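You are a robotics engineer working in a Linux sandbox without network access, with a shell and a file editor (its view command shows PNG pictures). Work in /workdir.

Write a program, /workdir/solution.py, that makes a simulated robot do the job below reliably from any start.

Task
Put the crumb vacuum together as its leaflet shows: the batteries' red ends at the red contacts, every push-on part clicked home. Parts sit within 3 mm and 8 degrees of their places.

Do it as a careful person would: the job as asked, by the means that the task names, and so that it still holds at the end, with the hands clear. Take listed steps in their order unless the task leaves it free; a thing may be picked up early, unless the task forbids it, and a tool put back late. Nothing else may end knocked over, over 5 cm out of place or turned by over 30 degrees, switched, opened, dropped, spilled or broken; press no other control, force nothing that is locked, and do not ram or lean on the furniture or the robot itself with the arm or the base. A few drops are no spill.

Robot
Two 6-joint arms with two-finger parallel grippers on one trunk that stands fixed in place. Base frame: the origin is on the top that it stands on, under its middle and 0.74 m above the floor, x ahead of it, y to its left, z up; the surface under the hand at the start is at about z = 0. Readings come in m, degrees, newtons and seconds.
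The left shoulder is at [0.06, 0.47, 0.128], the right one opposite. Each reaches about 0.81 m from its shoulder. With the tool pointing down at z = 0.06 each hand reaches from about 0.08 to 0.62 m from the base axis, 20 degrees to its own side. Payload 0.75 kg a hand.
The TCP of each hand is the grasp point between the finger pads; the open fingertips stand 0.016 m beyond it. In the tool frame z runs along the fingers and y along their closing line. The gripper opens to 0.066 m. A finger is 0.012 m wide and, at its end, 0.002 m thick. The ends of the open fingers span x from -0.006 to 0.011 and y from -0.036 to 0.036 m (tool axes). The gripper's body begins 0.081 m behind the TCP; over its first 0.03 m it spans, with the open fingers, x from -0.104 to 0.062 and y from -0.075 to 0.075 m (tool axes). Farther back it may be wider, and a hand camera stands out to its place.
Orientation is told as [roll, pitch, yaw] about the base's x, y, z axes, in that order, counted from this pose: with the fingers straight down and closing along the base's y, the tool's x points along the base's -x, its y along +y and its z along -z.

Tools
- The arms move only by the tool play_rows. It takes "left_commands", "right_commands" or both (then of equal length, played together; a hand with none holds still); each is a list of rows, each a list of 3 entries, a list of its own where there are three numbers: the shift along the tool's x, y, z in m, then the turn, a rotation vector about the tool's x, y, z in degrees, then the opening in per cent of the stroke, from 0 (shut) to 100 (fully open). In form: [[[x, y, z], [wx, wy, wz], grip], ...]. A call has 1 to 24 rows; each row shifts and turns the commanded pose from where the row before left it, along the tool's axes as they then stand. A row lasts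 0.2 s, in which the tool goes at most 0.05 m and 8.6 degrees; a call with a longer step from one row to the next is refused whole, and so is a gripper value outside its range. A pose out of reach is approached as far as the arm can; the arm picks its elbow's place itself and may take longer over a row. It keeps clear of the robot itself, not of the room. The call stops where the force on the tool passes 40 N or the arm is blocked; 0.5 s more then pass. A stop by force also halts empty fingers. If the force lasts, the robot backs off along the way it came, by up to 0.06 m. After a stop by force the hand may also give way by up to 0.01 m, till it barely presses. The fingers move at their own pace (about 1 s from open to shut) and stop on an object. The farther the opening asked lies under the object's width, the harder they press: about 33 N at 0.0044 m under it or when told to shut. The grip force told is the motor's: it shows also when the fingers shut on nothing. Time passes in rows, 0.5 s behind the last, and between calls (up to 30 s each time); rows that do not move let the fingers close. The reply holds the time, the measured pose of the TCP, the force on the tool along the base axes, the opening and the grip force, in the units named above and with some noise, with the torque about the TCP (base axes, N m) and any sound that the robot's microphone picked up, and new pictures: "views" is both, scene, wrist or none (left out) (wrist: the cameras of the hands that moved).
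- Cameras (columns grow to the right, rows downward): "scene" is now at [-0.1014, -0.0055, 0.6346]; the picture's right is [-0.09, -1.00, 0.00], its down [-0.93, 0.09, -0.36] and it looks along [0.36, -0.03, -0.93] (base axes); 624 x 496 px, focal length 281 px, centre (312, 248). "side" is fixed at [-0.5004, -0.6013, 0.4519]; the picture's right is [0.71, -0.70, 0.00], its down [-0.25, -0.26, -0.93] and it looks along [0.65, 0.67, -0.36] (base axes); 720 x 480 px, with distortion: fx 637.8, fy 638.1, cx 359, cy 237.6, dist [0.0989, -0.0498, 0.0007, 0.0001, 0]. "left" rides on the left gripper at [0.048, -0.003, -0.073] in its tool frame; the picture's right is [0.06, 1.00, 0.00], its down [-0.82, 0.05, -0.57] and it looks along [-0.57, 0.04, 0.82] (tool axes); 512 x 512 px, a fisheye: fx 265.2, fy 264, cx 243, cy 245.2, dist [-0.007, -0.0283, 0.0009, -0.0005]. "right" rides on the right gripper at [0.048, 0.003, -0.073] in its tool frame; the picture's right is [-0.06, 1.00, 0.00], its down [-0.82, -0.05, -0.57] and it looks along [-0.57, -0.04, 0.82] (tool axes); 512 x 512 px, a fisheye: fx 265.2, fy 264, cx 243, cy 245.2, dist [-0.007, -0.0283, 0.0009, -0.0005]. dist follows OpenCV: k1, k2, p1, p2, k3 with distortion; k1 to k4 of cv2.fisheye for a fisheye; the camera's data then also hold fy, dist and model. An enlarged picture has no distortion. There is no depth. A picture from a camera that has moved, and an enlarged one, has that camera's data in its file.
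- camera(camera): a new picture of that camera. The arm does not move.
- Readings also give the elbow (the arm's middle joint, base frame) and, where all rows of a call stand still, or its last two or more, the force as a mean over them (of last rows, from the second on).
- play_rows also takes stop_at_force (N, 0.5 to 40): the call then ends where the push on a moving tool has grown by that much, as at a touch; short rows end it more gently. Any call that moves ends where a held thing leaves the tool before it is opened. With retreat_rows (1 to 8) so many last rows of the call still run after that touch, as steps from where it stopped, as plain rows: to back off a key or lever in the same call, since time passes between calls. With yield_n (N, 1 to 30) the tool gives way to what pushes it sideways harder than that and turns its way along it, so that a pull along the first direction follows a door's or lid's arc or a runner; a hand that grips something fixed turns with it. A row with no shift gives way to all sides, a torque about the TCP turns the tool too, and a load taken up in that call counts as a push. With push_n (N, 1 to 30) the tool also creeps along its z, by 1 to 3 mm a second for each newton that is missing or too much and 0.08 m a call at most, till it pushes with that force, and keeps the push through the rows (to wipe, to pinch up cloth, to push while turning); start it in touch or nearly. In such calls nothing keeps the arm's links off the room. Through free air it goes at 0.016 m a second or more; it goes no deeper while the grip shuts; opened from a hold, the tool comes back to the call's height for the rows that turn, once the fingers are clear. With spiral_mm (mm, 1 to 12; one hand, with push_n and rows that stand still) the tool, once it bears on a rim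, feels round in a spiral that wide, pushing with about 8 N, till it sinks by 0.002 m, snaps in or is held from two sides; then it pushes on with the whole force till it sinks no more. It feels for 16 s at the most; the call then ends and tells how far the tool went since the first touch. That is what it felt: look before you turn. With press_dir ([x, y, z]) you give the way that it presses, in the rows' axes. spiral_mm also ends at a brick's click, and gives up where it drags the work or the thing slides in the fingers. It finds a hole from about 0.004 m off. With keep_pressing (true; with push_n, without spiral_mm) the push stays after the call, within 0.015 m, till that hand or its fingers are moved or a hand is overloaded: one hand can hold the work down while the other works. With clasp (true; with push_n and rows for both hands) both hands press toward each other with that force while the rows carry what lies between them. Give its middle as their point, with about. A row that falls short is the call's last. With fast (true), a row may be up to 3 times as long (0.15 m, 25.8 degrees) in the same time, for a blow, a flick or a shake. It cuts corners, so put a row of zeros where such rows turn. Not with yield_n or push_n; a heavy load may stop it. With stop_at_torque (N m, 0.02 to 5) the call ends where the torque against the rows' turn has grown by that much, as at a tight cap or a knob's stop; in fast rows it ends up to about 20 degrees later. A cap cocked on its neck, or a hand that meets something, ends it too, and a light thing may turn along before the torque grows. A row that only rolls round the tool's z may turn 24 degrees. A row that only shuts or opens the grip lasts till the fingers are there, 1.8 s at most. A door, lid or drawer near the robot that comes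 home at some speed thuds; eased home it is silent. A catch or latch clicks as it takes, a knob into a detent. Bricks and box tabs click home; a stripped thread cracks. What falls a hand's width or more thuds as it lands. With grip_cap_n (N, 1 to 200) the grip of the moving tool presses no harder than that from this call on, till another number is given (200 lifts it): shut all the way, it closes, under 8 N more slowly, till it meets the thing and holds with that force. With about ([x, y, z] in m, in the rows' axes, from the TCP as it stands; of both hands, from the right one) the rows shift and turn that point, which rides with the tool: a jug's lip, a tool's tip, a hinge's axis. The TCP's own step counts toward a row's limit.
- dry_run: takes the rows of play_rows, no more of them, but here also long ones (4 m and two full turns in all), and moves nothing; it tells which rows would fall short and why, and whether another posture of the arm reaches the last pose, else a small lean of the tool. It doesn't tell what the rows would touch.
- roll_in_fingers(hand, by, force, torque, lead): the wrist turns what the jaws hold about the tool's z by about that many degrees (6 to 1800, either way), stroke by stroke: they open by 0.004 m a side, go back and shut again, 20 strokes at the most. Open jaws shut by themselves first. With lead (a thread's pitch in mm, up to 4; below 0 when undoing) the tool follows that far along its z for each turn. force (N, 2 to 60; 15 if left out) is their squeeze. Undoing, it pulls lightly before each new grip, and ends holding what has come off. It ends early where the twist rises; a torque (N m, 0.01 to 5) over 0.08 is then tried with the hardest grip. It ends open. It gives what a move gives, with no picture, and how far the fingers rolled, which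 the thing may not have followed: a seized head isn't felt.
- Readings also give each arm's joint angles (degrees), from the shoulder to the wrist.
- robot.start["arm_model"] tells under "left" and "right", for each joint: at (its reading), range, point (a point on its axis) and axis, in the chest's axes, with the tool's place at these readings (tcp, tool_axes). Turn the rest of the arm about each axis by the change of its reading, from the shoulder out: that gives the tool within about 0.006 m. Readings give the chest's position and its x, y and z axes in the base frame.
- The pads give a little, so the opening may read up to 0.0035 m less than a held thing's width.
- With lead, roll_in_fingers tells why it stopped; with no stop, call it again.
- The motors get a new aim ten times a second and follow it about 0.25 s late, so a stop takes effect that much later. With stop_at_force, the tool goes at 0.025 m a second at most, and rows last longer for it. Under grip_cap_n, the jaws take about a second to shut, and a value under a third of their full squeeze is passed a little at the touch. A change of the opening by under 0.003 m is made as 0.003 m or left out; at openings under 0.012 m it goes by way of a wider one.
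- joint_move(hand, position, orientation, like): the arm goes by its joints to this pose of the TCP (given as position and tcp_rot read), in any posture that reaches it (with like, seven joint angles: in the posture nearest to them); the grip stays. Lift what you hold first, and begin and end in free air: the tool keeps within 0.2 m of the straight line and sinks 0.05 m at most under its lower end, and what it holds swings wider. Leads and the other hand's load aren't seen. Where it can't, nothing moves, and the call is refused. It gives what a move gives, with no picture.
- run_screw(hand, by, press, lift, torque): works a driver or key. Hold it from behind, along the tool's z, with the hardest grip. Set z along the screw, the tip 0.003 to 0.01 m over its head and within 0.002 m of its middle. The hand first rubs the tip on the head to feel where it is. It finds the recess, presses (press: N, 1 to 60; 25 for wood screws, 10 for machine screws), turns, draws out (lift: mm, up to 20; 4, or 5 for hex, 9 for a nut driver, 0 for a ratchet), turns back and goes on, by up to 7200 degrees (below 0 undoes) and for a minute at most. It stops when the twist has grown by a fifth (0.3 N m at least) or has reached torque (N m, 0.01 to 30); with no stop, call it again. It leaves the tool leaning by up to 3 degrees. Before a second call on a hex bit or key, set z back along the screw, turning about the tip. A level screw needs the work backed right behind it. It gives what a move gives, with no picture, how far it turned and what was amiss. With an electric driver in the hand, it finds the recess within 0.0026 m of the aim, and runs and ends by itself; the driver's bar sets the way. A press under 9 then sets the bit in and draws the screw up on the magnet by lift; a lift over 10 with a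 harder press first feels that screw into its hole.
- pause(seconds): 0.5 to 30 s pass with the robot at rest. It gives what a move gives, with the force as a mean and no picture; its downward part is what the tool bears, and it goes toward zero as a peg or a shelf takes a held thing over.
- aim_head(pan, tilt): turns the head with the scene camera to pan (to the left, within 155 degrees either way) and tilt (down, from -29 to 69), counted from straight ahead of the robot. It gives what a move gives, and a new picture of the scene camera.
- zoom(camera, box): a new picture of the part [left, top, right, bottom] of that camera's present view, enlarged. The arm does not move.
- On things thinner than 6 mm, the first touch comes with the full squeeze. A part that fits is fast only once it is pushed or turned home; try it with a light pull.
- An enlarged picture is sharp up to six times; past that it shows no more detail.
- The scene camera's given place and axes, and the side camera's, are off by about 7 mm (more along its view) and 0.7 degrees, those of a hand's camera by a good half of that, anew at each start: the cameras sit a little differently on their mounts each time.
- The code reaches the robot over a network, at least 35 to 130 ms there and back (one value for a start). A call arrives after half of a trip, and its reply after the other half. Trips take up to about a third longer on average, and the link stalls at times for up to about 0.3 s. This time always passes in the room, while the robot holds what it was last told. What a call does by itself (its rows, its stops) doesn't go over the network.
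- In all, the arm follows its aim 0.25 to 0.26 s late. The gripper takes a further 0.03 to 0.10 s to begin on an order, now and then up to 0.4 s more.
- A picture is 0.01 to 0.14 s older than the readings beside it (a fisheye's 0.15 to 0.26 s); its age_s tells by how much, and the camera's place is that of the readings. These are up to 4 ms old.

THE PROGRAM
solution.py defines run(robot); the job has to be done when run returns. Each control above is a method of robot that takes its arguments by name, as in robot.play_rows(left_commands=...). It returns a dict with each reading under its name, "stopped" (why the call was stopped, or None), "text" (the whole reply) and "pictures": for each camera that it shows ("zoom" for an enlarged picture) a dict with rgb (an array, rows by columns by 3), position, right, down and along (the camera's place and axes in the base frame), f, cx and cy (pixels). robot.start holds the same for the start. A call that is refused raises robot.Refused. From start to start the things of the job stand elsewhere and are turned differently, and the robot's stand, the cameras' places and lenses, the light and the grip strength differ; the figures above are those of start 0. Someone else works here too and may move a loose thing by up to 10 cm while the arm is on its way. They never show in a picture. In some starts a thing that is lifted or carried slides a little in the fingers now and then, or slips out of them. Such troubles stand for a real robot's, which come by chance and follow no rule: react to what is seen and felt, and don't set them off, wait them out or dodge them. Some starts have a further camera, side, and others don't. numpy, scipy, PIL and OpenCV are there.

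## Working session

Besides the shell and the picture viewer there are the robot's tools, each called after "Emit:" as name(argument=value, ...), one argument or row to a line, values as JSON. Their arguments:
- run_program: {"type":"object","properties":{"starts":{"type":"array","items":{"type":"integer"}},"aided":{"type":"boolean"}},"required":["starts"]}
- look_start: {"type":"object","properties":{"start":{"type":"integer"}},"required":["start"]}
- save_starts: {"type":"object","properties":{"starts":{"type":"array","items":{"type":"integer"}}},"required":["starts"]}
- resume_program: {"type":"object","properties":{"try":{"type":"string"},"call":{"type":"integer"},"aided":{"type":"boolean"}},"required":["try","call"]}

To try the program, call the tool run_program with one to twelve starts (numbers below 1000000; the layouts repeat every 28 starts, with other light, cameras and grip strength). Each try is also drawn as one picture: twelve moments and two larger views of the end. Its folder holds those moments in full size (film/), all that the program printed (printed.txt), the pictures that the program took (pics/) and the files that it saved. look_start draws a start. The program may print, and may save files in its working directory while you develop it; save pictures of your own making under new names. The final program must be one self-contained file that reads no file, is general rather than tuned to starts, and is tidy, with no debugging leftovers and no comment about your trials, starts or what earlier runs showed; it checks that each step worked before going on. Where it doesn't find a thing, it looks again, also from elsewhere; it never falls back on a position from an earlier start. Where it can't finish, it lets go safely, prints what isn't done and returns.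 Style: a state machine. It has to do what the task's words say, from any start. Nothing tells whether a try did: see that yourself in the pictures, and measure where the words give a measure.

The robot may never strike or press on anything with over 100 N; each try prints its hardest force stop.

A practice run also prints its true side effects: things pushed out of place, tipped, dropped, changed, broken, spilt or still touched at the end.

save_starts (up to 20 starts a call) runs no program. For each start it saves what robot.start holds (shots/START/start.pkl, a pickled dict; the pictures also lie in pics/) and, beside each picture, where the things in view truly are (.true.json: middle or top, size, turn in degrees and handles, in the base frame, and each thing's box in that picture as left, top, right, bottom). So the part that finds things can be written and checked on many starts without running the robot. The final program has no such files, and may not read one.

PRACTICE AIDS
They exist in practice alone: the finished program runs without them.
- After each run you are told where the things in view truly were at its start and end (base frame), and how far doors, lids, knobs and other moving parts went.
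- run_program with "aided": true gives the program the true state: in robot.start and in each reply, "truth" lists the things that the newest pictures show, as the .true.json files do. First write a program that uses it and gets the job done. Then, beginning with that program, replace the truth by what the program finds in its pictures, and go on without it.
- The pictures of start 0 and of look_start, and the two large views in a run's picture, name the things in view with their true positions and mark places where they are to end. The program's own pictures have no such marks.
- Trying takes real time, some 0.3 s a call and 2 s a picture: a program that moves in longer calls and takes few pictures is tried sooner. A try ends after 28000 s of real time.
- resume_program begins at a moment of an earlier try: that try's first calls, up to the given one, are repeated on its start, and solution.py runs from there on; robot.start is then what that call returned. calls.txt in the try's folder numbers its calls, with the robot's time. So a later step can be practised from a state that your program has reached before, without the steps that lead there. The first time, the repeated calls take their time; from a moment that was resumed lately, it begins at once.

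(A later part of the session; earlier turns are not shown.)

```bash
cd /workdir; cat src/e_arm.py
```

```text
# ---------------------------------------------------------------- the arms

STROKE = 66 * MM
TIP = np.array([5.3, 0, 15.4]) * MM                        # middle of the fingers' ends, tool frame
FINGER_EDGES = np.array([[(9.5, 0, 15.5), (1, 0, 15.1)], [(-1.4, 0.2, 12.4), (-21.1, 5.7, -41.1)],
                         [(9.2, 3.0, 13.5), (17.1, 19.1, -24.8)]]) * MM
FINGER = np.array([(11, 0, 15.6), (-0.5, 0, 15.2), (11, 2, 15.6), (-0.5, 2, 15.2), (-29, 6.7, -61), (-29, 34, -61),
                   (21, 5, -35), (20, 24, -35)]) * MM
KNUCKLE = np.array([(x, y, z) for x, z in ((25, -38), (31, -46), (31, -58), (-29, -61), (-29, -80), (31, -80))
                    for y in (5, 34)]) * MM
FRICTION = np.array([0.2, 0.6, 0.48, 0.12, 0.22, 0.33])    # degrees by which a turning joint trails
STIFFNESS = np.array([400, 400, 290, 10, 10, 10])            # N m per radian
OFFSET_SPREAD = np.array([1.5, 0.8, 0.8, 2.5, 1.5, 2.5])   # degrees by which the joints' readings may be off
# How far the hand stands out, in mm, at some distances behind the fingers' ends: toward the camera,
# away from it, and sideways from each finger's inner face.
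HAND_BACK, HAND_FRONT, HAND_REAR, HAND_SIDE = np.array(
    [(0, 11, 0.5, 2), (50, 21, 19, 24), (53, 31, 20, 34), (86, 31, 29, 34), (87, 62, 104, 75)]).T * MM
FULL_PUSH = 44              # N asked of the joints; friction takes a part of it


class Setback(Exception):
    """A step didn't go as planned."""


def both_fingers(points, width):
    """Points given on one finger, for each of the two at this opening."""
    return [(points + (0, width / 2, 0)) * (1, side, 1) for side in (-1, 1)]


def clearance(tool, opening, points, spread=0.0):
    """How far the hand keeps off the points, each of which may lie up to spread to one side."""
    x, y, z = apply(inverse(tool), points).T
    front, rear, side = (np.interp(TIP[2] - z, HAND_BACK, out) for out in (HAND_FRONT, HAND_REAR, HAND_SIDE))
    beside = np.max([x - front, -x - rear, np.abs(y) - np.minimum(side + opening / 2, HAND_SIDE[-1])], 0)
    return float(np.min(np.maximum(beside - spread, z - TIP[2]), initial=1.0))


class Chain:
    """The joints of one arm, in degrees."""

    def __init__(self, start, side):
        model = start['arm_model'][side]
        chest = pose(nearest_rotation(np.transpose(start['chest axes'])), start['chest position'])
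        self.real = [k for k, axis in enumerate(model['axis']) if any(axis)]
        self.axes = unit(np.array(model['axis'])[self.real]) @ chest[:3, :3].T
        self.points = apply(chest, np.array(model['point'])[self.real])
        self.rest = np.array(model['at'])[self.real]
        self.limits = np.array(model['range'])[self.real]
        self.tool = chest @ pose(nearest_rotation(np.transpose(model['tool_axes'])), model['tcp'])
        self.shoulder = self.points[1]

    def motion(self, q):
        """The tool's pose, and how it shifts and turns for a degree of each joint."""
        T, axes, points = np.eye(4), [], []
        for axis, point, angle in zip(self.axes, self.points, np.radians(q - self.rest)):
            axes.append(T[:3, :3] @ axis)
            points.append(T[:3, :3] @ point + T[:3, 3])
            R = rotation_by(axis * angle)
            T = T @ pose(R, point - R @ point)
        T = T @ self.tool
        return T, np.radians(np.vstack([np.cross(axes, T[:3, 3] - np.array(points)).T, np.transpose(axes)]))

    def place(self, q):
        return self.motion(q)[0]

    def solve(self, goal, q):
        """The joint angles nearest to q that come closest to the goal."""
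        for _ in range(25):
            T, J = self.motion(q)
            miss = np.concatenate([(goal - T)[:3, 3], rotation_vector(goal[:3, :3] @ T[:3, :3].T)])
            if np.abs(miss).max() < 1e-5:
                break
            step = np.linalg.solve(J.T @ J + 1e-10 * np.eye(6), J.T @ miss)
            q = q + step / max(1, np.abs(step).max() / 25)
        return q

    def posture(self, goal):
        """The joint angles for the goal with the wrist bent the usual way, or None if it is out of reach."""
        wrist = apply(goal, (0, 0, -0.2))
        swing = wrap(heading(wrist - self.shoulder) - heading(self.points[4] - self.shoulder))
        q = np.array([wrap(self.rest[0] + swing * self.axes[0][2]), 10, 100, 0, 70, 0])
        q = max((q + (0, 0, 0, 0, 0, roll) for roll in (-135, -45, 45, 135)),
                key=lambda q: np.trace(self.place(q)[:3, :3].T @ goal[:3, :3]))
        q = wrap(self.solve(goal, q))
        inside = np.all((q > self.limits[:, 0] + 5) & (q < self.limits[:, 1] - 5)) and q[4] > 8 and abs(q[3]) < 110
        return q if inside and np.abs(self.place(q) - goal).max() < 1e-3 else None


class Arm:
    """One arm with its hand and camera.  Its poses are true ones: the readings, put right by
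    what the camera has seen of things whose height and tilt are known."""

    def __init__(self, robot, side):
        self.robot, self.side = robot, side
        self.chain = Chain(robot.start, side)
        self.offsets, self.calibrated = np.zeros(6), False
        self.drift = np.zeros(3)        # from where the head has a thing to where this hand measures it
        self.lens = robot.start['pictures'][side]
        self.mount = self.given_mount = None
        self.opening, self.clicked = STROKE, False
        self.sense = np.zeros(6)
        self.read(robot.start)
        self.command, self.aim = self.chain.place(self.joints), self.joints

    # ---- readings

    def read(self, reply):
        told = pose(from_rpy(reply[self.side + '_tcp_rot']), reply[self.side + '_position'])
        self.joints = self.chain.solve(told, np.array(reply[self.side + '_joint angles'])[self.chain.real])
        self.width = reply[self.side + '_gripper_width']
        self.force = np.array(reply[self.side + '_wrist_force'])
        self.clicked = self.clicked or 'snap' in reply['text'] or 'click' in reply['text']
        dev_read(self, reply)  #DEV
        return reply

    @property
    def tool(self):
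        return self.chain.place(self.joints + self.offsets)

    @property
    def goal(self):
        """Where the tool was last told to be."""
        return self.chain.place(self.aim + self.offsets)

    def facing(self, point, swing=0.0):
        """The fingers straight down over a point, the camera on the shoulder's side, then swung round."""
        return from_rpy([0, 0, heading(point - self.chain.shoulder) + swing])

    def effort(self, tool):
        """How far the wrist has to turn from its ease for this pose, in steps of 30 degrees."""
        q = self.chain.posture(tool)
        if q is None:
            return np.inf
        return (abs(q[4] - 45) + 0.3 * abs(q[5]) if angle_between(tool[:3, 2], -UP) > 45 else abs(q[5])) / 30

    # ---- moving

    def course(self, goals, step):
        """Joint readings along straight lines through the goals."""
        q, course = self.aim + self.offsets, []
        for goal in goals:
            start, first = self.chain.place(q), q
            near = np.abs(goal - start)[:3, :3].max() < 0.15 and np.abs(goal - start)[:3, 3].max() < 0.1
            last = self.chain.solve(goal, q) if near else self.chain.posture(goal)
            if last is None:
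                raise Setback(f'the {self.side} hand cannot reach a pose')
            way = (goal - start)[:3, 3]
            n = int(max(np.linalg.norm(way) / step, np.abs(last - first).max() / 7) + 1)
            for share in np.arange(1, n + 1) / n:
                R = self.chain.place(first + share * (last - first))[:3, :3]
                q = self.chain.solve(pose(R, start[:3, 3] + share * way), q)
                course.append(q - self.offsets)
        return course

    def row(self, start, end):
        step = inverse(start) @ end
        return [step[:3, 3].tolist(), np.degrees(rotation_vector(step[:3, :3])).tolist(), 100 * self.opening / STROKE]

    def reaches(self, goals):
        """Whether the robot can go through the goals without meeting itself."""
        try:
            course = self.course(goals, 0.08)
        except Setback:
            return False
        places = [self.command] + [self.chain.place(q) for q in course[::-1][::len(course) // 24 + 1][::-1]]
        rows = [self.row(a, b) for a, b in zip(places, places[1:])]
        try:
            return 'fall short' not in self.robot.dry_run(**{self.side + '_commands': rows})['text']
        except self.robot.Refused:
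            return False

    def held_at(self, q, lead=0.0):
        """The command that holds the joints at these readings against their sag, with a lead in degrees."""
        stretch = apart(self.chain.place(q)[:3, 3], self.chain.shoulder)
        return self.chain.place(q + (0, -2.5 * stretch, -0.25, 0, 0, 0) + lead)

    def rows_to(self, command):
        """Rows that take the commanded pose there."""
        step = inverse(self.command) @ command
        spin = rotation_vector(step[:3, :3])
        n = int(max(np.linalg.norm(step[:3, 3]) / 0.049, np.degrees(np.linalg.norm(spin)) / 8.5) + 1)
        places = [self.command @ pose(rotation_by(spin * k / n), step[:3, 3] * k / n) for k in range(n + 1)]
        self.command = command
        return [self.row(a, b) for a, b in zip(places, places[1:])]

    def follow(self, course, stay=False):
        """Plays joint readings, each joint led by as much as friction makes it trail.  Where the arm is
        to stay, the lead ends once it is there, or it would creep on."""
        rows = []
        for q in list(course) + [course[-1]] * 2 * stay:
            self.sense = np.where(np.abs(q - self.aim) > 0.02, np.sign(q - self.aim), self.sense)
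            self.aim = q
            rows += self.rows_to(self.held_at(q, self.sense * FRICTION))
        if stay:
            rows += self.rows_to(self.held_at(self.aim))
        for k in range(0, len(rows), 24):
            self.play(rows[k:k + 24])

    def play(self, rows, **options):
        reply = self.read(self.robot.play_rows(**{self.side + '_commands': rows}, **options))
        if reply['stopped'] or 'out of reach' in reply['text']:
            self.anchor()
            raise Setback(reply['stopped'] or f'the {self.side} hand fell short')
        return reply

    def anchor(self):
        """Makes the place where the tool stands its commanded pose."""
        self.aim, self.command = self.joints, self.chain.place(self.joints)
        self.sense = np.zeros(6)
        try:
            self.read(self.robot.joint_move(hand=self.side, position=self.command[:3, 3].tolist(),
                                            orientation=to_rpy(self.command[:3, :3]).tolist()))
        except self.robot.Refused:
            pass

    def go(self, *goals, step=0.03, stay=False):
        self.follow(self.course(goals, step), stay)

    def rise(self, height, step=0.012):
        self.go(moved(self.goal, height * UP), step=step, stay=True)

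    def nudge(self, offset):
        self.play(self.rows_to(moved(self.command, offset)))
        self.aim = self.joints

    def glide(self, goal, point=TIP):
        """Lowers a point of the tool exactly to its place at the goal.  The joints keep sliding one way,
        so that they trail evenly, and each short step puts right what the one before has strayed.
        It comes in from the outside, since an outward step would turn the elbow back."""
        target = apply(goal, point)
        out = unit(flat(target - self.chain.shoulder))
        across = np.cross(UP, out)
        height = (apply(self.goal, point) - target)[2] - 3 * MM
        upper, lower = (self.chain.solve(moved(goal, z * UP + 2.5 * MM * out), self.joints + self.offsets) - self.offsets
                        for z in (height + 3 * MM, height))
        sense = np.where(np.abs(lower - upper) > 0.03, np.sign(lower - upper), 0)
        self.play(self.rows_to(self.held_at(lower, sense * FRICTION)))
        level, drag = self.command[2, 3] - height, 0.0
        for _ in range(40):
            miss = target - apply(self.tool, point)
            behind = level - miss[2] - self.command[2, 3]
            dev_glide(self, miss, behind, across)  #DEV
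            if miss[2] > -0.6 * MM:
                break
            if behind > 7 * MM:
                raise Setback(f'something is in the way of the {self.side} hand')
            if behind > 4 * MM and miss[2] > -2.5 * MM:
                return self.ease()
            drop = np.clip(-0.3 * miss[2], 1.2 * MM, 5 * MM)
            before, drag = drag, np.sign(miss @ across) * 0.8 * MM * (abs(miss @ across) > 0.4 * MM)
            self.nudge(min(0.5 * miss @ out, 0.25 * drop) * out + (0.5 * miss @ across + drag - before) * across
                       - drop * UP)
        self.aim = self.joints

    def push(self, goal, point, force, entry=1.0, beyond=2.5 * MM):
        """Goes on from a glide straight down to the goal, and where it is held up bears down harder,
        up to the force.  Higher than entry over the goal it doesn't force its way.  Gives the height left."""
        start, top = self.command, (apply(self.tool, point) - apply(goal, point))[2]
        J = np.degrees(self.chain.motion(self.joints)[1])
        lean = np.degrees(-(J[:3] + np.cross(J[3:].T, goal[:3, :3] @ point).T)[2] / STIFFNESS)
        height, bearing_down = top, 0
        while height > -beyond and bearing_down <= (force if height < entry else min(force, 9)):
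            line = moved(start, (height - top - 2 * MM) * UP)
            self.play(self.rows_to(self.chain.place(self.chain.solve(line, self.joints) + lean * bearing_down)))
            before, height = height, (apply(self.tool, point) - apply(goal, point))[2]
            dev_push(self, goal, point, bearing_down)  #DEV
            if self.clicked and height < 2 * MM or self.force[2] > 33:
                break
            if before - height < 0.6 * MM:
                bearing_down += 3 if bearing_down < 9 else 5
            elif before - height > 2.5 * MM:
                bearing_down = max(bearing_down - 3, 0)
        self.ease()
        return height

    def ease(self):
        """Takes the load off the joints where they stand."""
        self.aim = self.joints
        self.play(self.rows_to(self.held_at(self.aim)))

    def open(self, opening):
        self.opening = float(np.clip(opening, 0, STROKE))
        self.play([self.row(self.command, self.command)] * 2)

    def shut(self, gently=False):
        """Shuts the fingers.  On a soft thing they first only touch it, and then squeeze a little."""
        self.opening = 0
        for squeeze in (2, 7) if gently else (200,):
            self.play([self.row(self.command, self.command)] * 2, grip_cap_n=squeeze)

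    # ---- seeing

    def look(self, point=None, radius=1.0):
        """A picture from the hand's camera, enlarged round the point if that gains detail."""
        picture = None
        if point is not None:
            whole = View(self.lens, self.tool @ self.mount)
            middle, half = whole.project(point), max(radius * whole.pixels_per_metre(point), 45)
            box = np.clip([middle - half, middle + half], 0, whole.width - 1).ravel()
            if half < 125 and min(box[2:] - box[:2]) > half:
                picture = self.robot.zoom(camera=self.side, box=[int(b) for b in box])['pictures']['zoom']
        if picture is None:
            picture = self.robot.camera(camera=self.side)['pictures'][self.side]
        self.joints = self.chain.solve(camera_pose(picture) @ inverse(self.given_mount), self.joints)
        view = View(picture, self.tool @ self.mount)
        for corners in both_fingers(FINGER, self.width) + both_fingers(KNUCKLE, self.width):
            view.hide(apply(self.tool, corners))
        return view

    def find_fingers(self):
        """Learns how the camera sits on the hand from the outlines of the fingers at two openings."""
        shots = []
        for opening in (0.4 * STROKE, STROKE):
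            self.open(opening)
            picture = self.play([self.row(self.command, self.command)], views='wrist')['pictures'][self.side]
            given = self.given_mount = inverse(self.chain.place(self.joints)) @ camera_pose(picture)
            lines = np.concatenate(both_fingers(FINGER_EDGES, self.width))
            shots.append((View(picture, given), *along_lines(lines, 1.2 * MM)))
        steps = np.arange(-12, 12.1, 1.0) * MM
        shifts = np.stack(np.meshgrid(steps[3:-3], steps[3:-3], steps[::2]), -1).reshape(-1, 3)
        score = 0
        for view, points, tangents in shots:
            normals = drawn(view, np.eye(4), points[::4], tangents[::4])[1]
            pixels = view.project(points[::4] - (shifts @ given[:3, :3].T)[:, None])
            score = score + np.tanh(view.contrast(pixels, normals * 1.5) / 0.6).mean(1)
        x = np.concatenate([shifts[score.argmax()], np.zeros(3)])
        spread = np.concatenate([np.array([2.5, 2.5, 4]) * MM, np.radians([0.3] * 3)])

        def seen(view, points, x):
            view.T = given @ pose(rotation_by(x[3:]), x[:3])
            return view.project(points)

        for reach in (6, 4, 3, 2, 2):
            normal, side = np.diag(spread ** -2), -x / spread ** 2
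            for view, points, tangents in shots:
                J = np.stack([seen(view, points, x + e * 1e-5) - seen(view, points, x) for e in np.eye(6)], -1) / 1e-5
                pixels, normals = drawn(view, np.eye(4), points, tangents)
                way, strength = nearest_edges(view, pixels, normals, reach)
                J = (J * normals[..., None]).sum(1)
                Jw = J.T * strength / (1 + (way / (0.4 * reach)) ** 2) ** 2
                normal, side = normal + Jw @ J, side + Jw @ way
            x = x + np.linalg.solve(normal, side)
        self.mount = given @ pose(rotation_by(x[3:]), x[:3])

    def learn(self, sightings, place):
        """Puts the joints' readings right.  The sightings, as (readings, pose on the tool), show one upright
        thing; it stands at about the place and at just that height."""
        x, prior = np.concatenate([self.offsets, place]), np.concatenate([np.zeros(6), place])
        spread = np.concatenate([OFFSET_SPREAD, np.array([8, 8, 0.3]) * MM])
        scale = np.array([0.6 * MM] * 3 + [np.radians(0.5)] * 2)
        for width in (50, 10, 4, 3, 3):
            normal, side = np.diag(spread ** -2), (prior - x) / spread ** 2
            for q, seen in sightings:
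                tool, motion = self.chain.motion(q + x[:6])
                T, J = tool @ seen, np.zeros((5, 9))
                J[:3, :6] = motion[:3] + np.cross(motion[3:].T, (T - tool)[:3, 3]).T
                J[3:, :6] = np.cross(motion[3:].T, T[:3, 2]).T[:2]
                J[:3, 6:] = -np.eye(3)
                miss = np.concatenate([x[6:] - T[:3, 3], -T[:2, 2]]) / scale
                weight = 1 / (1 + miss @ miss / width ** 2)
                J = J / scale[:, None]
                normal, side = normal + weight * J.T @ J, side + weight * J.T @ miss
            x = x + np.linalg.solve(normal, side)
        self.offsets = x[:6]
```

```bash
cd /workdir; cat src/a_geom.py src/b_view.py src/d_parts.py src/f_scene.py
```

```text
"""Puts the crumb vacuum together as its leaflet shows.

Parts are found by fitting edge models to camera pictures.  The head camera says
roughly where a part is; the hand cameras measure it against the fingers.  All
lengths are in metres and all poses are 4 x 4 matrices in the base frame.
"""
import copy

import cv2
import numpy as np
from scipy.spatial import KDTree
from scipy.spatial.transform import Rotation

MM = 0.001
UP = np.array([0.0, 0.0, 1.0])
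TOOL_DOWN = np.diag([-1.0, 1.0, -1.0])


# ---------------------------------------------------------------- geometry

def unit(v):
    v = np.asarray(v, float)
    return v / np.maximum(np.linalg.norm(v, axis=-1, keepdims=True), 1e-12)


def pose(rotation=np.eye(3), position=(0, 0, 0)):
    T = np.eye(4)
    T[:3, :3], T[:3, 3] = rotation, position
    return T


def inverse(T):
    return pose(T[:3, :3].T, -T[:3, :3].T @ T[:3, 3])


def apply(T, points):
    return np.asarray(points, float) @ T[:3, :3].T + T[:3, 3]


def shift(x=0.0, y=0.0, z=0.0):
    return pose(position=(x, y, z))


def moved(T, offset):
    return pose(T[:3, :3], T[:3, 3] + offset)


def rotation_by(vector):
    """The rotation matrix of a rotation vector in radians."""
    return cv2.Rodrigues(np.asarray(vector, float))[0]


def rotation_vector(R):
    return Rotation.from_matrix(R).as_rotvec()


def nearest_rotation(M):
    u, _, vt = np.linalg.svd(M)
    return u @ vt


def turn(axis, degrees):
    return rotation_by(unit(axis) * np.radians(degrees))


def turn_onto(a, b):
    """The smallest rotation that takes direction a to direction b."""
    axis = np.cross(unit(a), unit(b))
    if np.linalg.norm(axis) < 1e-9:
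        return np.eye(3) if np.dot(a, b) > 0 else turn(np.cross(a, [0.6, 0.8, 0.1]), 180)
    return turn(axis, angle_between(a, b))


def angle_between(a, b):
    return np.degrees(np.arccos(np.clip(unit(a) @ unit(b), -1, 1)))


def heading(v):
    return np.degrees(np.arctan2(v[1], v[0]))


def bearing(degrees):
    return turn(UP, degrees)[:, 0]


def wrap(degrees, period=360):
    return (degrees + period / 2) % period - period / 2


def flat(v):
    return np.array([v[0], v[1], 0.0])


def upright(position, yaw=0.0):
    return pose(turn(UP, yaw), position)


def lying(position, yaw):
    """The pose of a turned part whose axis lies level and points along yaw."""
    return pose(turn(UP, yaw) @ turn([0, 1, 0], 90), position)


def tilt_of(T):
    return angle_between(T[:3, 2], UP)


def apart(a, b):
    """The level distance between two points."""
    return float(np.hypot(a[0] - b[0], a[1] - b[1]))


def from_rpy(rpy):
    return Rotation.from_euler('xyz', rpy, degrees=True).as_matrix() @ TOOL_DOWN


def to_rpy(R):
    return Rotation.from_matrix(R @ TOOL_DOWN).as_euler('xyz', degrees=True)


# ---------------------------------------------------------------- pictures

def camera_pose(picture):
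    axes = np.column_stack([picture['right'], picture['down'], picture['along']])
    return pose(nearest_rotation(axes), picture['position'])


def colour_change(step):
    """The size of a difference in tone; a change of hue counts more than one of brightness."""
    grey = step.mean(-1)
    return np.sqrt(grey ** 2 + 3 * ((step - grey[..., None]) ** 2).mean(-1))


class View:
    """A picture with the lens of its camera, taken from the pose T."""

    def __init__(self, picture, T):
        self.rgb, self.T = picture['rgb'], T
        self.height, self.width = self.rgb.shape[:2]
        self.f = np.array([picture['f'], picture.get('fy', picture['f'])])
        self.c = np.array([picture['cx'], picture['cy']])
        self.fisheye = picture['dist'] if picture.get('model') == 'fisheye' else None
        self.colour = cv2.GaussianBlur(self.rgb.astype(np.float32), (0, 0), 0.7)
        self.tone = np.log(self.colour + 25)
        self.grain = 1.5 * float(np.median(np.abs(np.diff(self.tone[::4].mean(2), axis=1))))
        self.hidden = np.zeros((self.height, self.width), np.uint8)
        if self.fisheye is not None:
            self.hidden[:] = 1
            cv2.circle(self.hidden, tuple(int(c) for c in self.c), int(self.f[0] * 1.03), 0, -1)
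        self.layers = {}

    @property
    def eye(self):
        return self.T[:3, 3]

    def bend(self, theta):
        k, t2 = self.fisheye, theta * theta
        return theta * (1 + t2 * (k[0] + t2 * (k[1] + t2 * (k[2] + t2 * k[3]))))

    def project(self, points):
        p = (np.asarray(points, float) - self.eye) @ self.T[:3, :3]
        if self.fisheye is None:
            return p[..., :2] / np.maximum(p[..., 2:], 1e-3) * self.f + self.c
        r = np.maximum(np.linalg.norm(p[..., :2], axis=-1, keepdims=True), 1e-12)
        return p[..., :2] / r * self.bend(np.minimum(np.arctan2(r, p[..., 2:]), 1.4)) * self.f + self.c

    def rays(self, pixels):
        q = (np.asarray(pixels, float) - self.c) / self.f
        z = np.ones(q.shape[:-1] + (1,))
        if self.fisheye is not None:
            r = np.maximum(np.linalg.norm(q, axis=-1, keepdims=True), 1e-12)
            theta = r
            for _ in range(8):
                theta = np.minimum(theta + r - self.bend(theta), 1.4)
            q, z = q / r * np.sin(theta), np.cos(theta)
        return unit(np.concatenate([q, z], -1)) @ self.T[:3, :3].T

    def pixels_per_metre(self, point):
        side = unit(np.cross(point - self.eye, self.T[:3, 1] + 0.01))
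        return max(np.linalg.norm(self.project(point + side * MM) - self.project(point)) / MM, 100)

    def shows(self, pixels, margin=2):
        u, v = pixels[..., 0], pixels[..., 1]
        inside = (u > margin) & (u < self.width - 1 - margin) & (v > margin) & (v < self.height - 1 - margin)
        rows = np.clip(v, 0, self.height - 1).astype(int)
        return inside & (self.hidden[rows, np.clip(u, 0, self.width - 1).astype(int)] == 0)

    def hide(self, corners):
        """Marks the convex body with these corners as standing in the way."""
        share = np.linspace(0, 1, 9)[:, None, None, None]
        pixels = self.project((corners[:, None] * share + corners * (1 - share)).reshape(-1, 3))
        outline = cv2.convexHull(np.clip(pixels, -20000, 20000).astype(np.int32))
        cv2.fillConvexPoly(self.hidden, outline, 1)
        cv2.polylines(self.hidden, [outline], True, 1, 5)

    def sample(self, image, pixels):
        """The image's values at pixel positions of any array shape."""
        points = np.asarray(pixels, np.float32).reshape(-1, 2)
        grid = np.resize(points, (-(-len(points) // 1024), 1024, 2))
        values = cv2.remap(image, grid, None, cv2.INTER_LINEAR, borderMode=cv2.BORDER_REPLICATE)
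        return values.reshape(-1, *image.shape[2:])[:len(points)].reshape(pixels.shape[:-1] + image.shape[2:])

    def contrast(self, pixels, normals):
        """How strongly the colour changes across a line through each pixel."""
        return colour_change(self.sample(self.tone, pixels + normals * 0.75)
                             - self.sample(self.tone, pixels - normals * 0.75))

    def edge_layers(self, shrink):
        """For eight directions, where the shrunken picture has an edge that faces that way."""
        if shrink not in self.layers:
            size = (self.width // shrink, self.height // shrink)
            whole = np.s_[:size[1] * shrink, :size[0] * shrink]
            tone = cv2.resize(self.tone[whole], size, interpolation=cv2.INTER_AREA)
            free = cv2.resize(self.hidden[whole], size, interpolation=cv2.INTER_NEAREST) == 0
            dy, dx = np.gradient(tone, axis=(0, 1))
            change = np.array([colour_change(dx * float(np.cos(a)) + dy * float(np.sin(a)))
                               for a in np.arange(8) * np.pi / 8])
            self.layers[shrink] = np.tanh((change - np.roll(change, 4, 0)) / 0.05) * free
        return self.layers[shrink]


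# ---------------------------------------------------------------- the parts

def mirrored(points):
    return [(sx * x, sy * y, z) for x, y, z in points for sx in (-1, 1) for sy in (-1, 1)]


def spokes(count, inner, outer, height, half_width):
    return [tuple(turn(UP, 360 * k / count) @ (r, side * half_width, height) for r in (inner, outer))
            for k in range(count) for side in (-1, 1)]


CONTACTS = [(middle, (6, 1.5, 5.5)) for middle in mirrored([(28.1, 27.35, 19.4)])]
GUIDES = [((x, 0, 17.2), (0.8, 3.2, 3.3)) for x in (-36.7, -18.8, 18.8, 36.7)]
BAR = ((0, 0, 7.6), (18, 3, 4.4))
RIM = top_edges((0, 0, 7), (135, 130, 7)) + top_edges((0, 0, 7), (131, 126, 7))
STAND = ((-75, -20, 13), (15, 15, 9))
CRADLES = [((-75, y, 7.5), (4, 1.5, 3.5)) for y in (30.5, 48.5, 80.5, 98.5)]

POT = Shape(
    [(7.7, 0), (49, 0), (52, 3), (52, 34), (49, 34), (49, 42), (46.4, 42), (45.4, 41), (45.4, 29), (41.8, 29),
     (41.8, 26), (48, 26), (48, 3), (11.1, 3), (11.1, 18), (7.7, 18)],
    rings=[(52, 34), (49, 34), (49, 42), (46.4, 42), (45.4, 41), (45.4, 29), (41.8, 29), (41.8, 26), (11.1, 18),
           (7.7, 18)],
    sides=[(52, 4, 33)])
VALVE = Shape(
    [(11.4, 0), (14.8, 0), (14.8, 8.8), (13.8, 10), (0, 10), (0, 7), (11.4, 7)],
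    rings=[(14.8, 8.8), (14.8, 0), (13.8, 10)], sides=[(14.8, 1, 8)])
FILTER = Shape(
    [(0, 0), (44.7, 0), (44.7, 8), (39.8, 8), (39.8, 3.2), (0, 3.2)],
    rings=[(44.7, 8), (39.8, 8), (39.8, 3.2), (44.7, 0)],
    blocks=[BAR], lines=top_edges(*BAR) + top_edges((0, 0, 3.3), (18, 3, 0)), period=180)
HOUSING = Shape(
    [(49.3, 0), (53, 0), (53, 32), (50.3, 32), (49.3, 31), (49.3, 12), (15.8, 12), (15.8, 8.6), (49.3, 8.6)],
    rings=[(53, 32), (50.3, 32), (49.3, 31), (49.3, 12), (53, 0), (15.8, 12)], sides=[(53, 1, 31)])
FAN = Shape(
    [(2.85, 0), (27.9, 0), (27.9, 3), (7.05, 3), (7.05, 17), (3.9, 17), (2.85, 16)],
    rings=[(27.9, 3), (7.05, 17), (3.9, 17), (2.85, 16), (27.9, 0)], lines=spokes(8, 10, 27, 11, 1), period=45)
DECK = Shape(
    [(2.6, 11), (45, 11), (45, 0), (48.8, 0), (48.8, 4.9), (52.8, 4.9), (52.8, 7.9), (48.9, 7.9), (48.9, 11.9),
     (47.1, 13.9), (15.6, 13.9), (15.6, 28.9), (13.7, 28.9), (12.5, 27.7), (12.5, 14.5), (2.6, 14.5)],
    rings=[(52.8, 4.9), (52.8, 7.9), (48.9, 7.9), (48.9, 11.9), (47.1, 13.9), (15.6, 28.9), (13.7, 28.9),
           (12.5, 27.7), (2.6, 14.5), (15.6, 13.9)],
    blocks=CONTACTS + GUIDES, lines=[edge for block in CONTACTS + GUIDES for edge in top_edges(*block)], period=180)
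MOTOR = Shape(
    [(0, -18), (1.3, -18), (1.3, 0), (11.3, 0), (12, 0.7), (12, 25.3), (11, 26), (0, 26)],
    rings=[(11.9, 0.6), (12, 22.5), (11.9, 25.4), (11, 26), (1.3, -17.7)], sides=[(12, 2, 25), (1.3, -17, -1)])
BATTERY = Shape(
    [(0, -25), (6.85, -25), (6.85, 23.5), (0, 25)],
    rings=[(6.85, -24.9), (6.85, 8.9), (6.85, 23.3)], sides=[(6.85, -24, 23)])
SHELL = Shape(
    [(49.3, 0), (52.8, 0), (52.8, 21.8), (20.9, 37.8), (20.9, 49.9), (12.9, 49.9), (11.9, 48.9), (11.9, 37.9),
     (0, 37.9), (0, 34), (20, 34), (49.3, 20)],
    rings=[(52.8, 21.8), (52.8, 0), (20.9, 37.8), (20.9, 49.9), (12.9, 49.9), (11.9, 48.9), (11.9, 37.9)],
    sides=[(52.8, 1, 21), (20.9, 39, 49)])
BUTTON = Shape(
    [(0, 0), (10, 0), (11.45, 1.4), (11.45, 18.5), (9.95, 20), (0, 20)],
    rings=[(11.45, 18.5), (9.95, 20), (11.45, 1.4)], sides=[(11.45, 2, 18)])
TRAYS = {'left': Shape([(0, 0), (60, 0)], rings=[], lines=RIM),
         'right': Shape([(0, 0), (60, 0)], rings=[], blocks=[STAND] + CRADLES, lines=RIM + top_edges(*STAND))}
TRAY_FLOOR = 4 * MM


# ---------------------------------------------------------------- the scene

# Tints, as log ratios to the table's colour: brightness, red against green, blue against green;
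# then how much the brightness varies.
ORANGE, RED = (-0.27, 0.46, -0.55, 0.25), (-0.5, 0.75, 0.04, 0.3)
BLUE, TEAL = (-0.4, -0.3, 0.45, 0.25), (-0.4, -0.77, 0.09, 0.25)
WHITE, GREY, DARK = (0.25, -0.03, 0.08, 0.15), (-0.33, -0.03, 0.11, 0.2), (-0.7, -0.05, 0.08, 0.45)
WORK_AREA = ((-0.07, 0.38), (-0.52, 0.46))
SPACING = 0.05              # of the spots round which a part is sought
GOOD_FIT = 0.42


def grid(xs, ys, spacing):
    """Spots on the table between these bounds."""
    return np.array([(x, y, 0) for x in np.arange(*xs, spacing) + spacing / 2
                     for y in np.arange(*ys, spacing) + spacing / 2])


def likeness(tones, tint):
    """How well tones, counted from the table's, agree with a tint: from 0 to 1."""
    told = np.stack([tones.mean(-1), tones[..., 0] - tones[..., 1], tones[..., 2] - tones[..., 1]], -1)
    spread = (tint[3], 0.04 + 0.25 * abs(tint[1]), 0.04 + 0.25 * abs(tint[2]))
    return np.exp(-0.5 * (((told - tint[:3]) / spread) ** 2).sum(-1))


def red_end_first(view, T, along, over):
    """The lying pose T, turned round if need be so that its axis points to where the view shows red:
    of two spots, so many mm along the axis either way and over it."""
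    spots = np.array([[(-over, y, z) for y in (-2, 0, 2)] for z in (along, -along)]) * MM
    pixels = view.project(apply(T, spots))
    tones = view.sample(view.tone, pixels)
    front, back = np.mean((tones[..., 0] - tones[..., 1] - 0.25) * view.shows(pixels), 1)
    note('  red', front, back)  #DEV
    return T if front >= back else T @ pose(turn([1, 0, 0], 180))


def standing(shape):
    return [shift(z=-shape.bottom)]


def on_its_side(shape):
    return [lying(shape.radius * UP, yaw) @ shift(z=-shape.middle[2]) for yaw in range(0, 360, 12)]


class Part:
    """A thing of the job.  patches: (tint, radius, height) of rings on it, in mm, by which it is told from
    others; rests: the poses that it can take on a floor at the origin.  T is where the head has it;
    not_at lists spots where a hand has looked for it in vain."""

    def __init__(self, name, shape, patches, rests):
        self.name, self.shape, self.rests = name, shape, rests
        self.patches = [(tint, circle(r * MM, z * MM)) for tint, r, z in patches]
        self.surface = shape.surface()
        self.outer = shape.radius > 50 * MM     # it makes the vacuum's outside
        self.T, self.not_at = None, []

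    def middle(self, T=None):
        return apply(self.T if T is None else T, self.shape.middle)

    def top(self, T):
        return apply(T, self.surface)[:, 2].max()

    def overlaps(self, T, other):
        return apart(self.middle(T), other.middle()) < 0.8 * (self.shape.radius + other.shape.radius)


class Stack(Part):
    """The dust pot with what is built on it.  placed: each part's pose in the pot's frame."""

    def __init__(self, placed):
        parts = list(placed)
        *lower, upper = [part for part in parts if part.outer]
        shape = Assembly([(part.shape if part is upper else part.shape.turned, placed[part])
                          for part in lower + parts[parts.index(upper):]])
        super().__init__(parts[0].name, shape, [], [np.eye(4)])
        self.placed = placed
        self.patches = [(tint, apply(placed[upper], ring)) for tint, ring in upper.patches]
        self.surface = np.concatenate([apply(T, part.surface) for part, T in placed.items()])


class Scene:
    """What the head camera has seen of the table."""

    def __init__(self, robot):
        self.robot = robot
        self.lens = robot.start['pictures']['scene']
        self.views, self.trays = [], {}

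    def zoom(self, xs, ys):
        whole = View(self.lens, camera_pose(self.lens))
        corners = whole.project([(x, y, z) for x in xs for y in ys for z in (0, 0.05)])
        box = np.clip([corners.min(0), corners.max(0)], 0, (whole.width - 1, whole.height - 1))
        picture = self.robot.zoom(camera='scene', box=[int(b) for b in box.ravel()])['pictures']['zoom']
        return View(picture, camera_pose(picture))

    def photograph(self):
        """Takes enlarged pictures of the table's middle and sides, and finds the trays in them."""
        xs, (right, left) = WORK_AREA
        self.views = [self.zoom(xs, ys) for ys in ((-0.22, 0.22), (0.02, left), (right, -0.04))]
        for side, view, y in (('left', self.views[1], 0.24), ('right', self.views[2], -0.24)):
            starts = [upright((0.16, y, 0), yaw) for yaw in np.arange(-20, 20.1, 2)]
            found = max((fit(view, TRAYS[side], T, (10, 10, 0, 0, 3), reach=3 * MM)
                         for T in best_matches(view, TRAYS[side], starts, 0.1)), key=lambda f: f.support)
            note('tray', side, found.support, found.T[:3, 3], heading(found.T[:, 0]))  #DEV
            if found.support > 0.3:
                self.trays[side] = found.T

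    def floor(self, points):
        """The height of the table or tray under each point."""
        inside = [np.all(np.abs(apply(inverse(T), points)[..., :2]) < (0.133, 0.128), -1) for T in self.trays.values()]
        return TRAY_FLOOR * np.any([np.zeros(np.shape(points)[:-1], bool)] + inside, 0)

    def table_tone(self, view):
        """The table's colour, from the bare stretches between and beside the trays."""
        spots = grid((0.06, 0.34), (-0.46, 0.46), 0.01)
        pixels = view.project(spots[self.floor(spots) == 0])
        return np.median(view.sample(view.tone, pixels[view.shows(pixels)]), 0) if view.shows(pixels).any() else 0

    def find(self, part, views, others, spots):
        """The best fit of a part at any of the spots, but not where the others are or a hand has looked in vain."""
        best, table = Fit(None), self.table_tone(views[0])
        nearest = np.argmin([np.abs(view.project(spots)[:, 0] / view.width - 0.5) for view in views], 0)
        for k, view in enumerate(views):
            here = spots[(nearest == k) & view.shows(view.project(spots), -40)]
            for tint, ring in part.patches:
                if len(here):
                    window = (int((SPACING + 2 * ring[0, 0]) * view.pixels_per_metre(here.mean(0))),) * 2
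                    amount = cv2.blur((likeness(view.tone - table, tint) > 0.3).astype(np.float32), window)
                    here = here[view.sample(amount, view.project(here + part.middle(part.rests[0]))) > 0.01]

            def wanted(T):
                tones = [(tint, view.sample(view.tone, view.project(apply(T, ring)))) for tint, ring in part.patches]
                return (apart(part.middle(T), (0, 0)) > 0.05 + 0.8 * part.shape.radius
                        and all(np.median(likeness(tone - table, tint)) > 0.1 for tint, tone in tones)
                        and all(apart(part.middle(T), spot) > 12 * MM for spot in part.not_at)
                        and not any(part.overlaps(T, other) for other in others))

            starts = [moved(rest, spot + self.floor(spot) * UP) for spot in here for rest in part.rests]
            if starts:
                found = search(view, part.shape, starts, 0.6 * SPACING, (10, 10, 1, 3, 0), keep=6, wanted=wanted)
                note('  find', part.name, k, len(here), found.support, found.T[:3, 3])  #DEV
                if found.support > best.support and wanted(found.T):
                    best = found
        return best

    def find_all(self, parts):
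        """Gives each part its place, or None.  Where two claim one spot the surer and larger one keeps it."""
        spots, placed = grid(*WORK_AREA, SPACING), []
        fits = {part: self.find(part, self.views, placed, spots) for part in parts}
        while fits:
            part = max(fits, key=lambda part: fits[part].support + 5 * part.shape.radius)
            found = fits.pop(part)
            if found.support < GOOD_FIT:
                part.T = None
            elif any(part.overlaps(found.T, other) for other in placed):
                fits[part] = self.find(part, self.views, placed, spots)
            else:
                part.T = found.T
                placed.append(part)
                note('  placed', part.name, found.support)  #DEV
```

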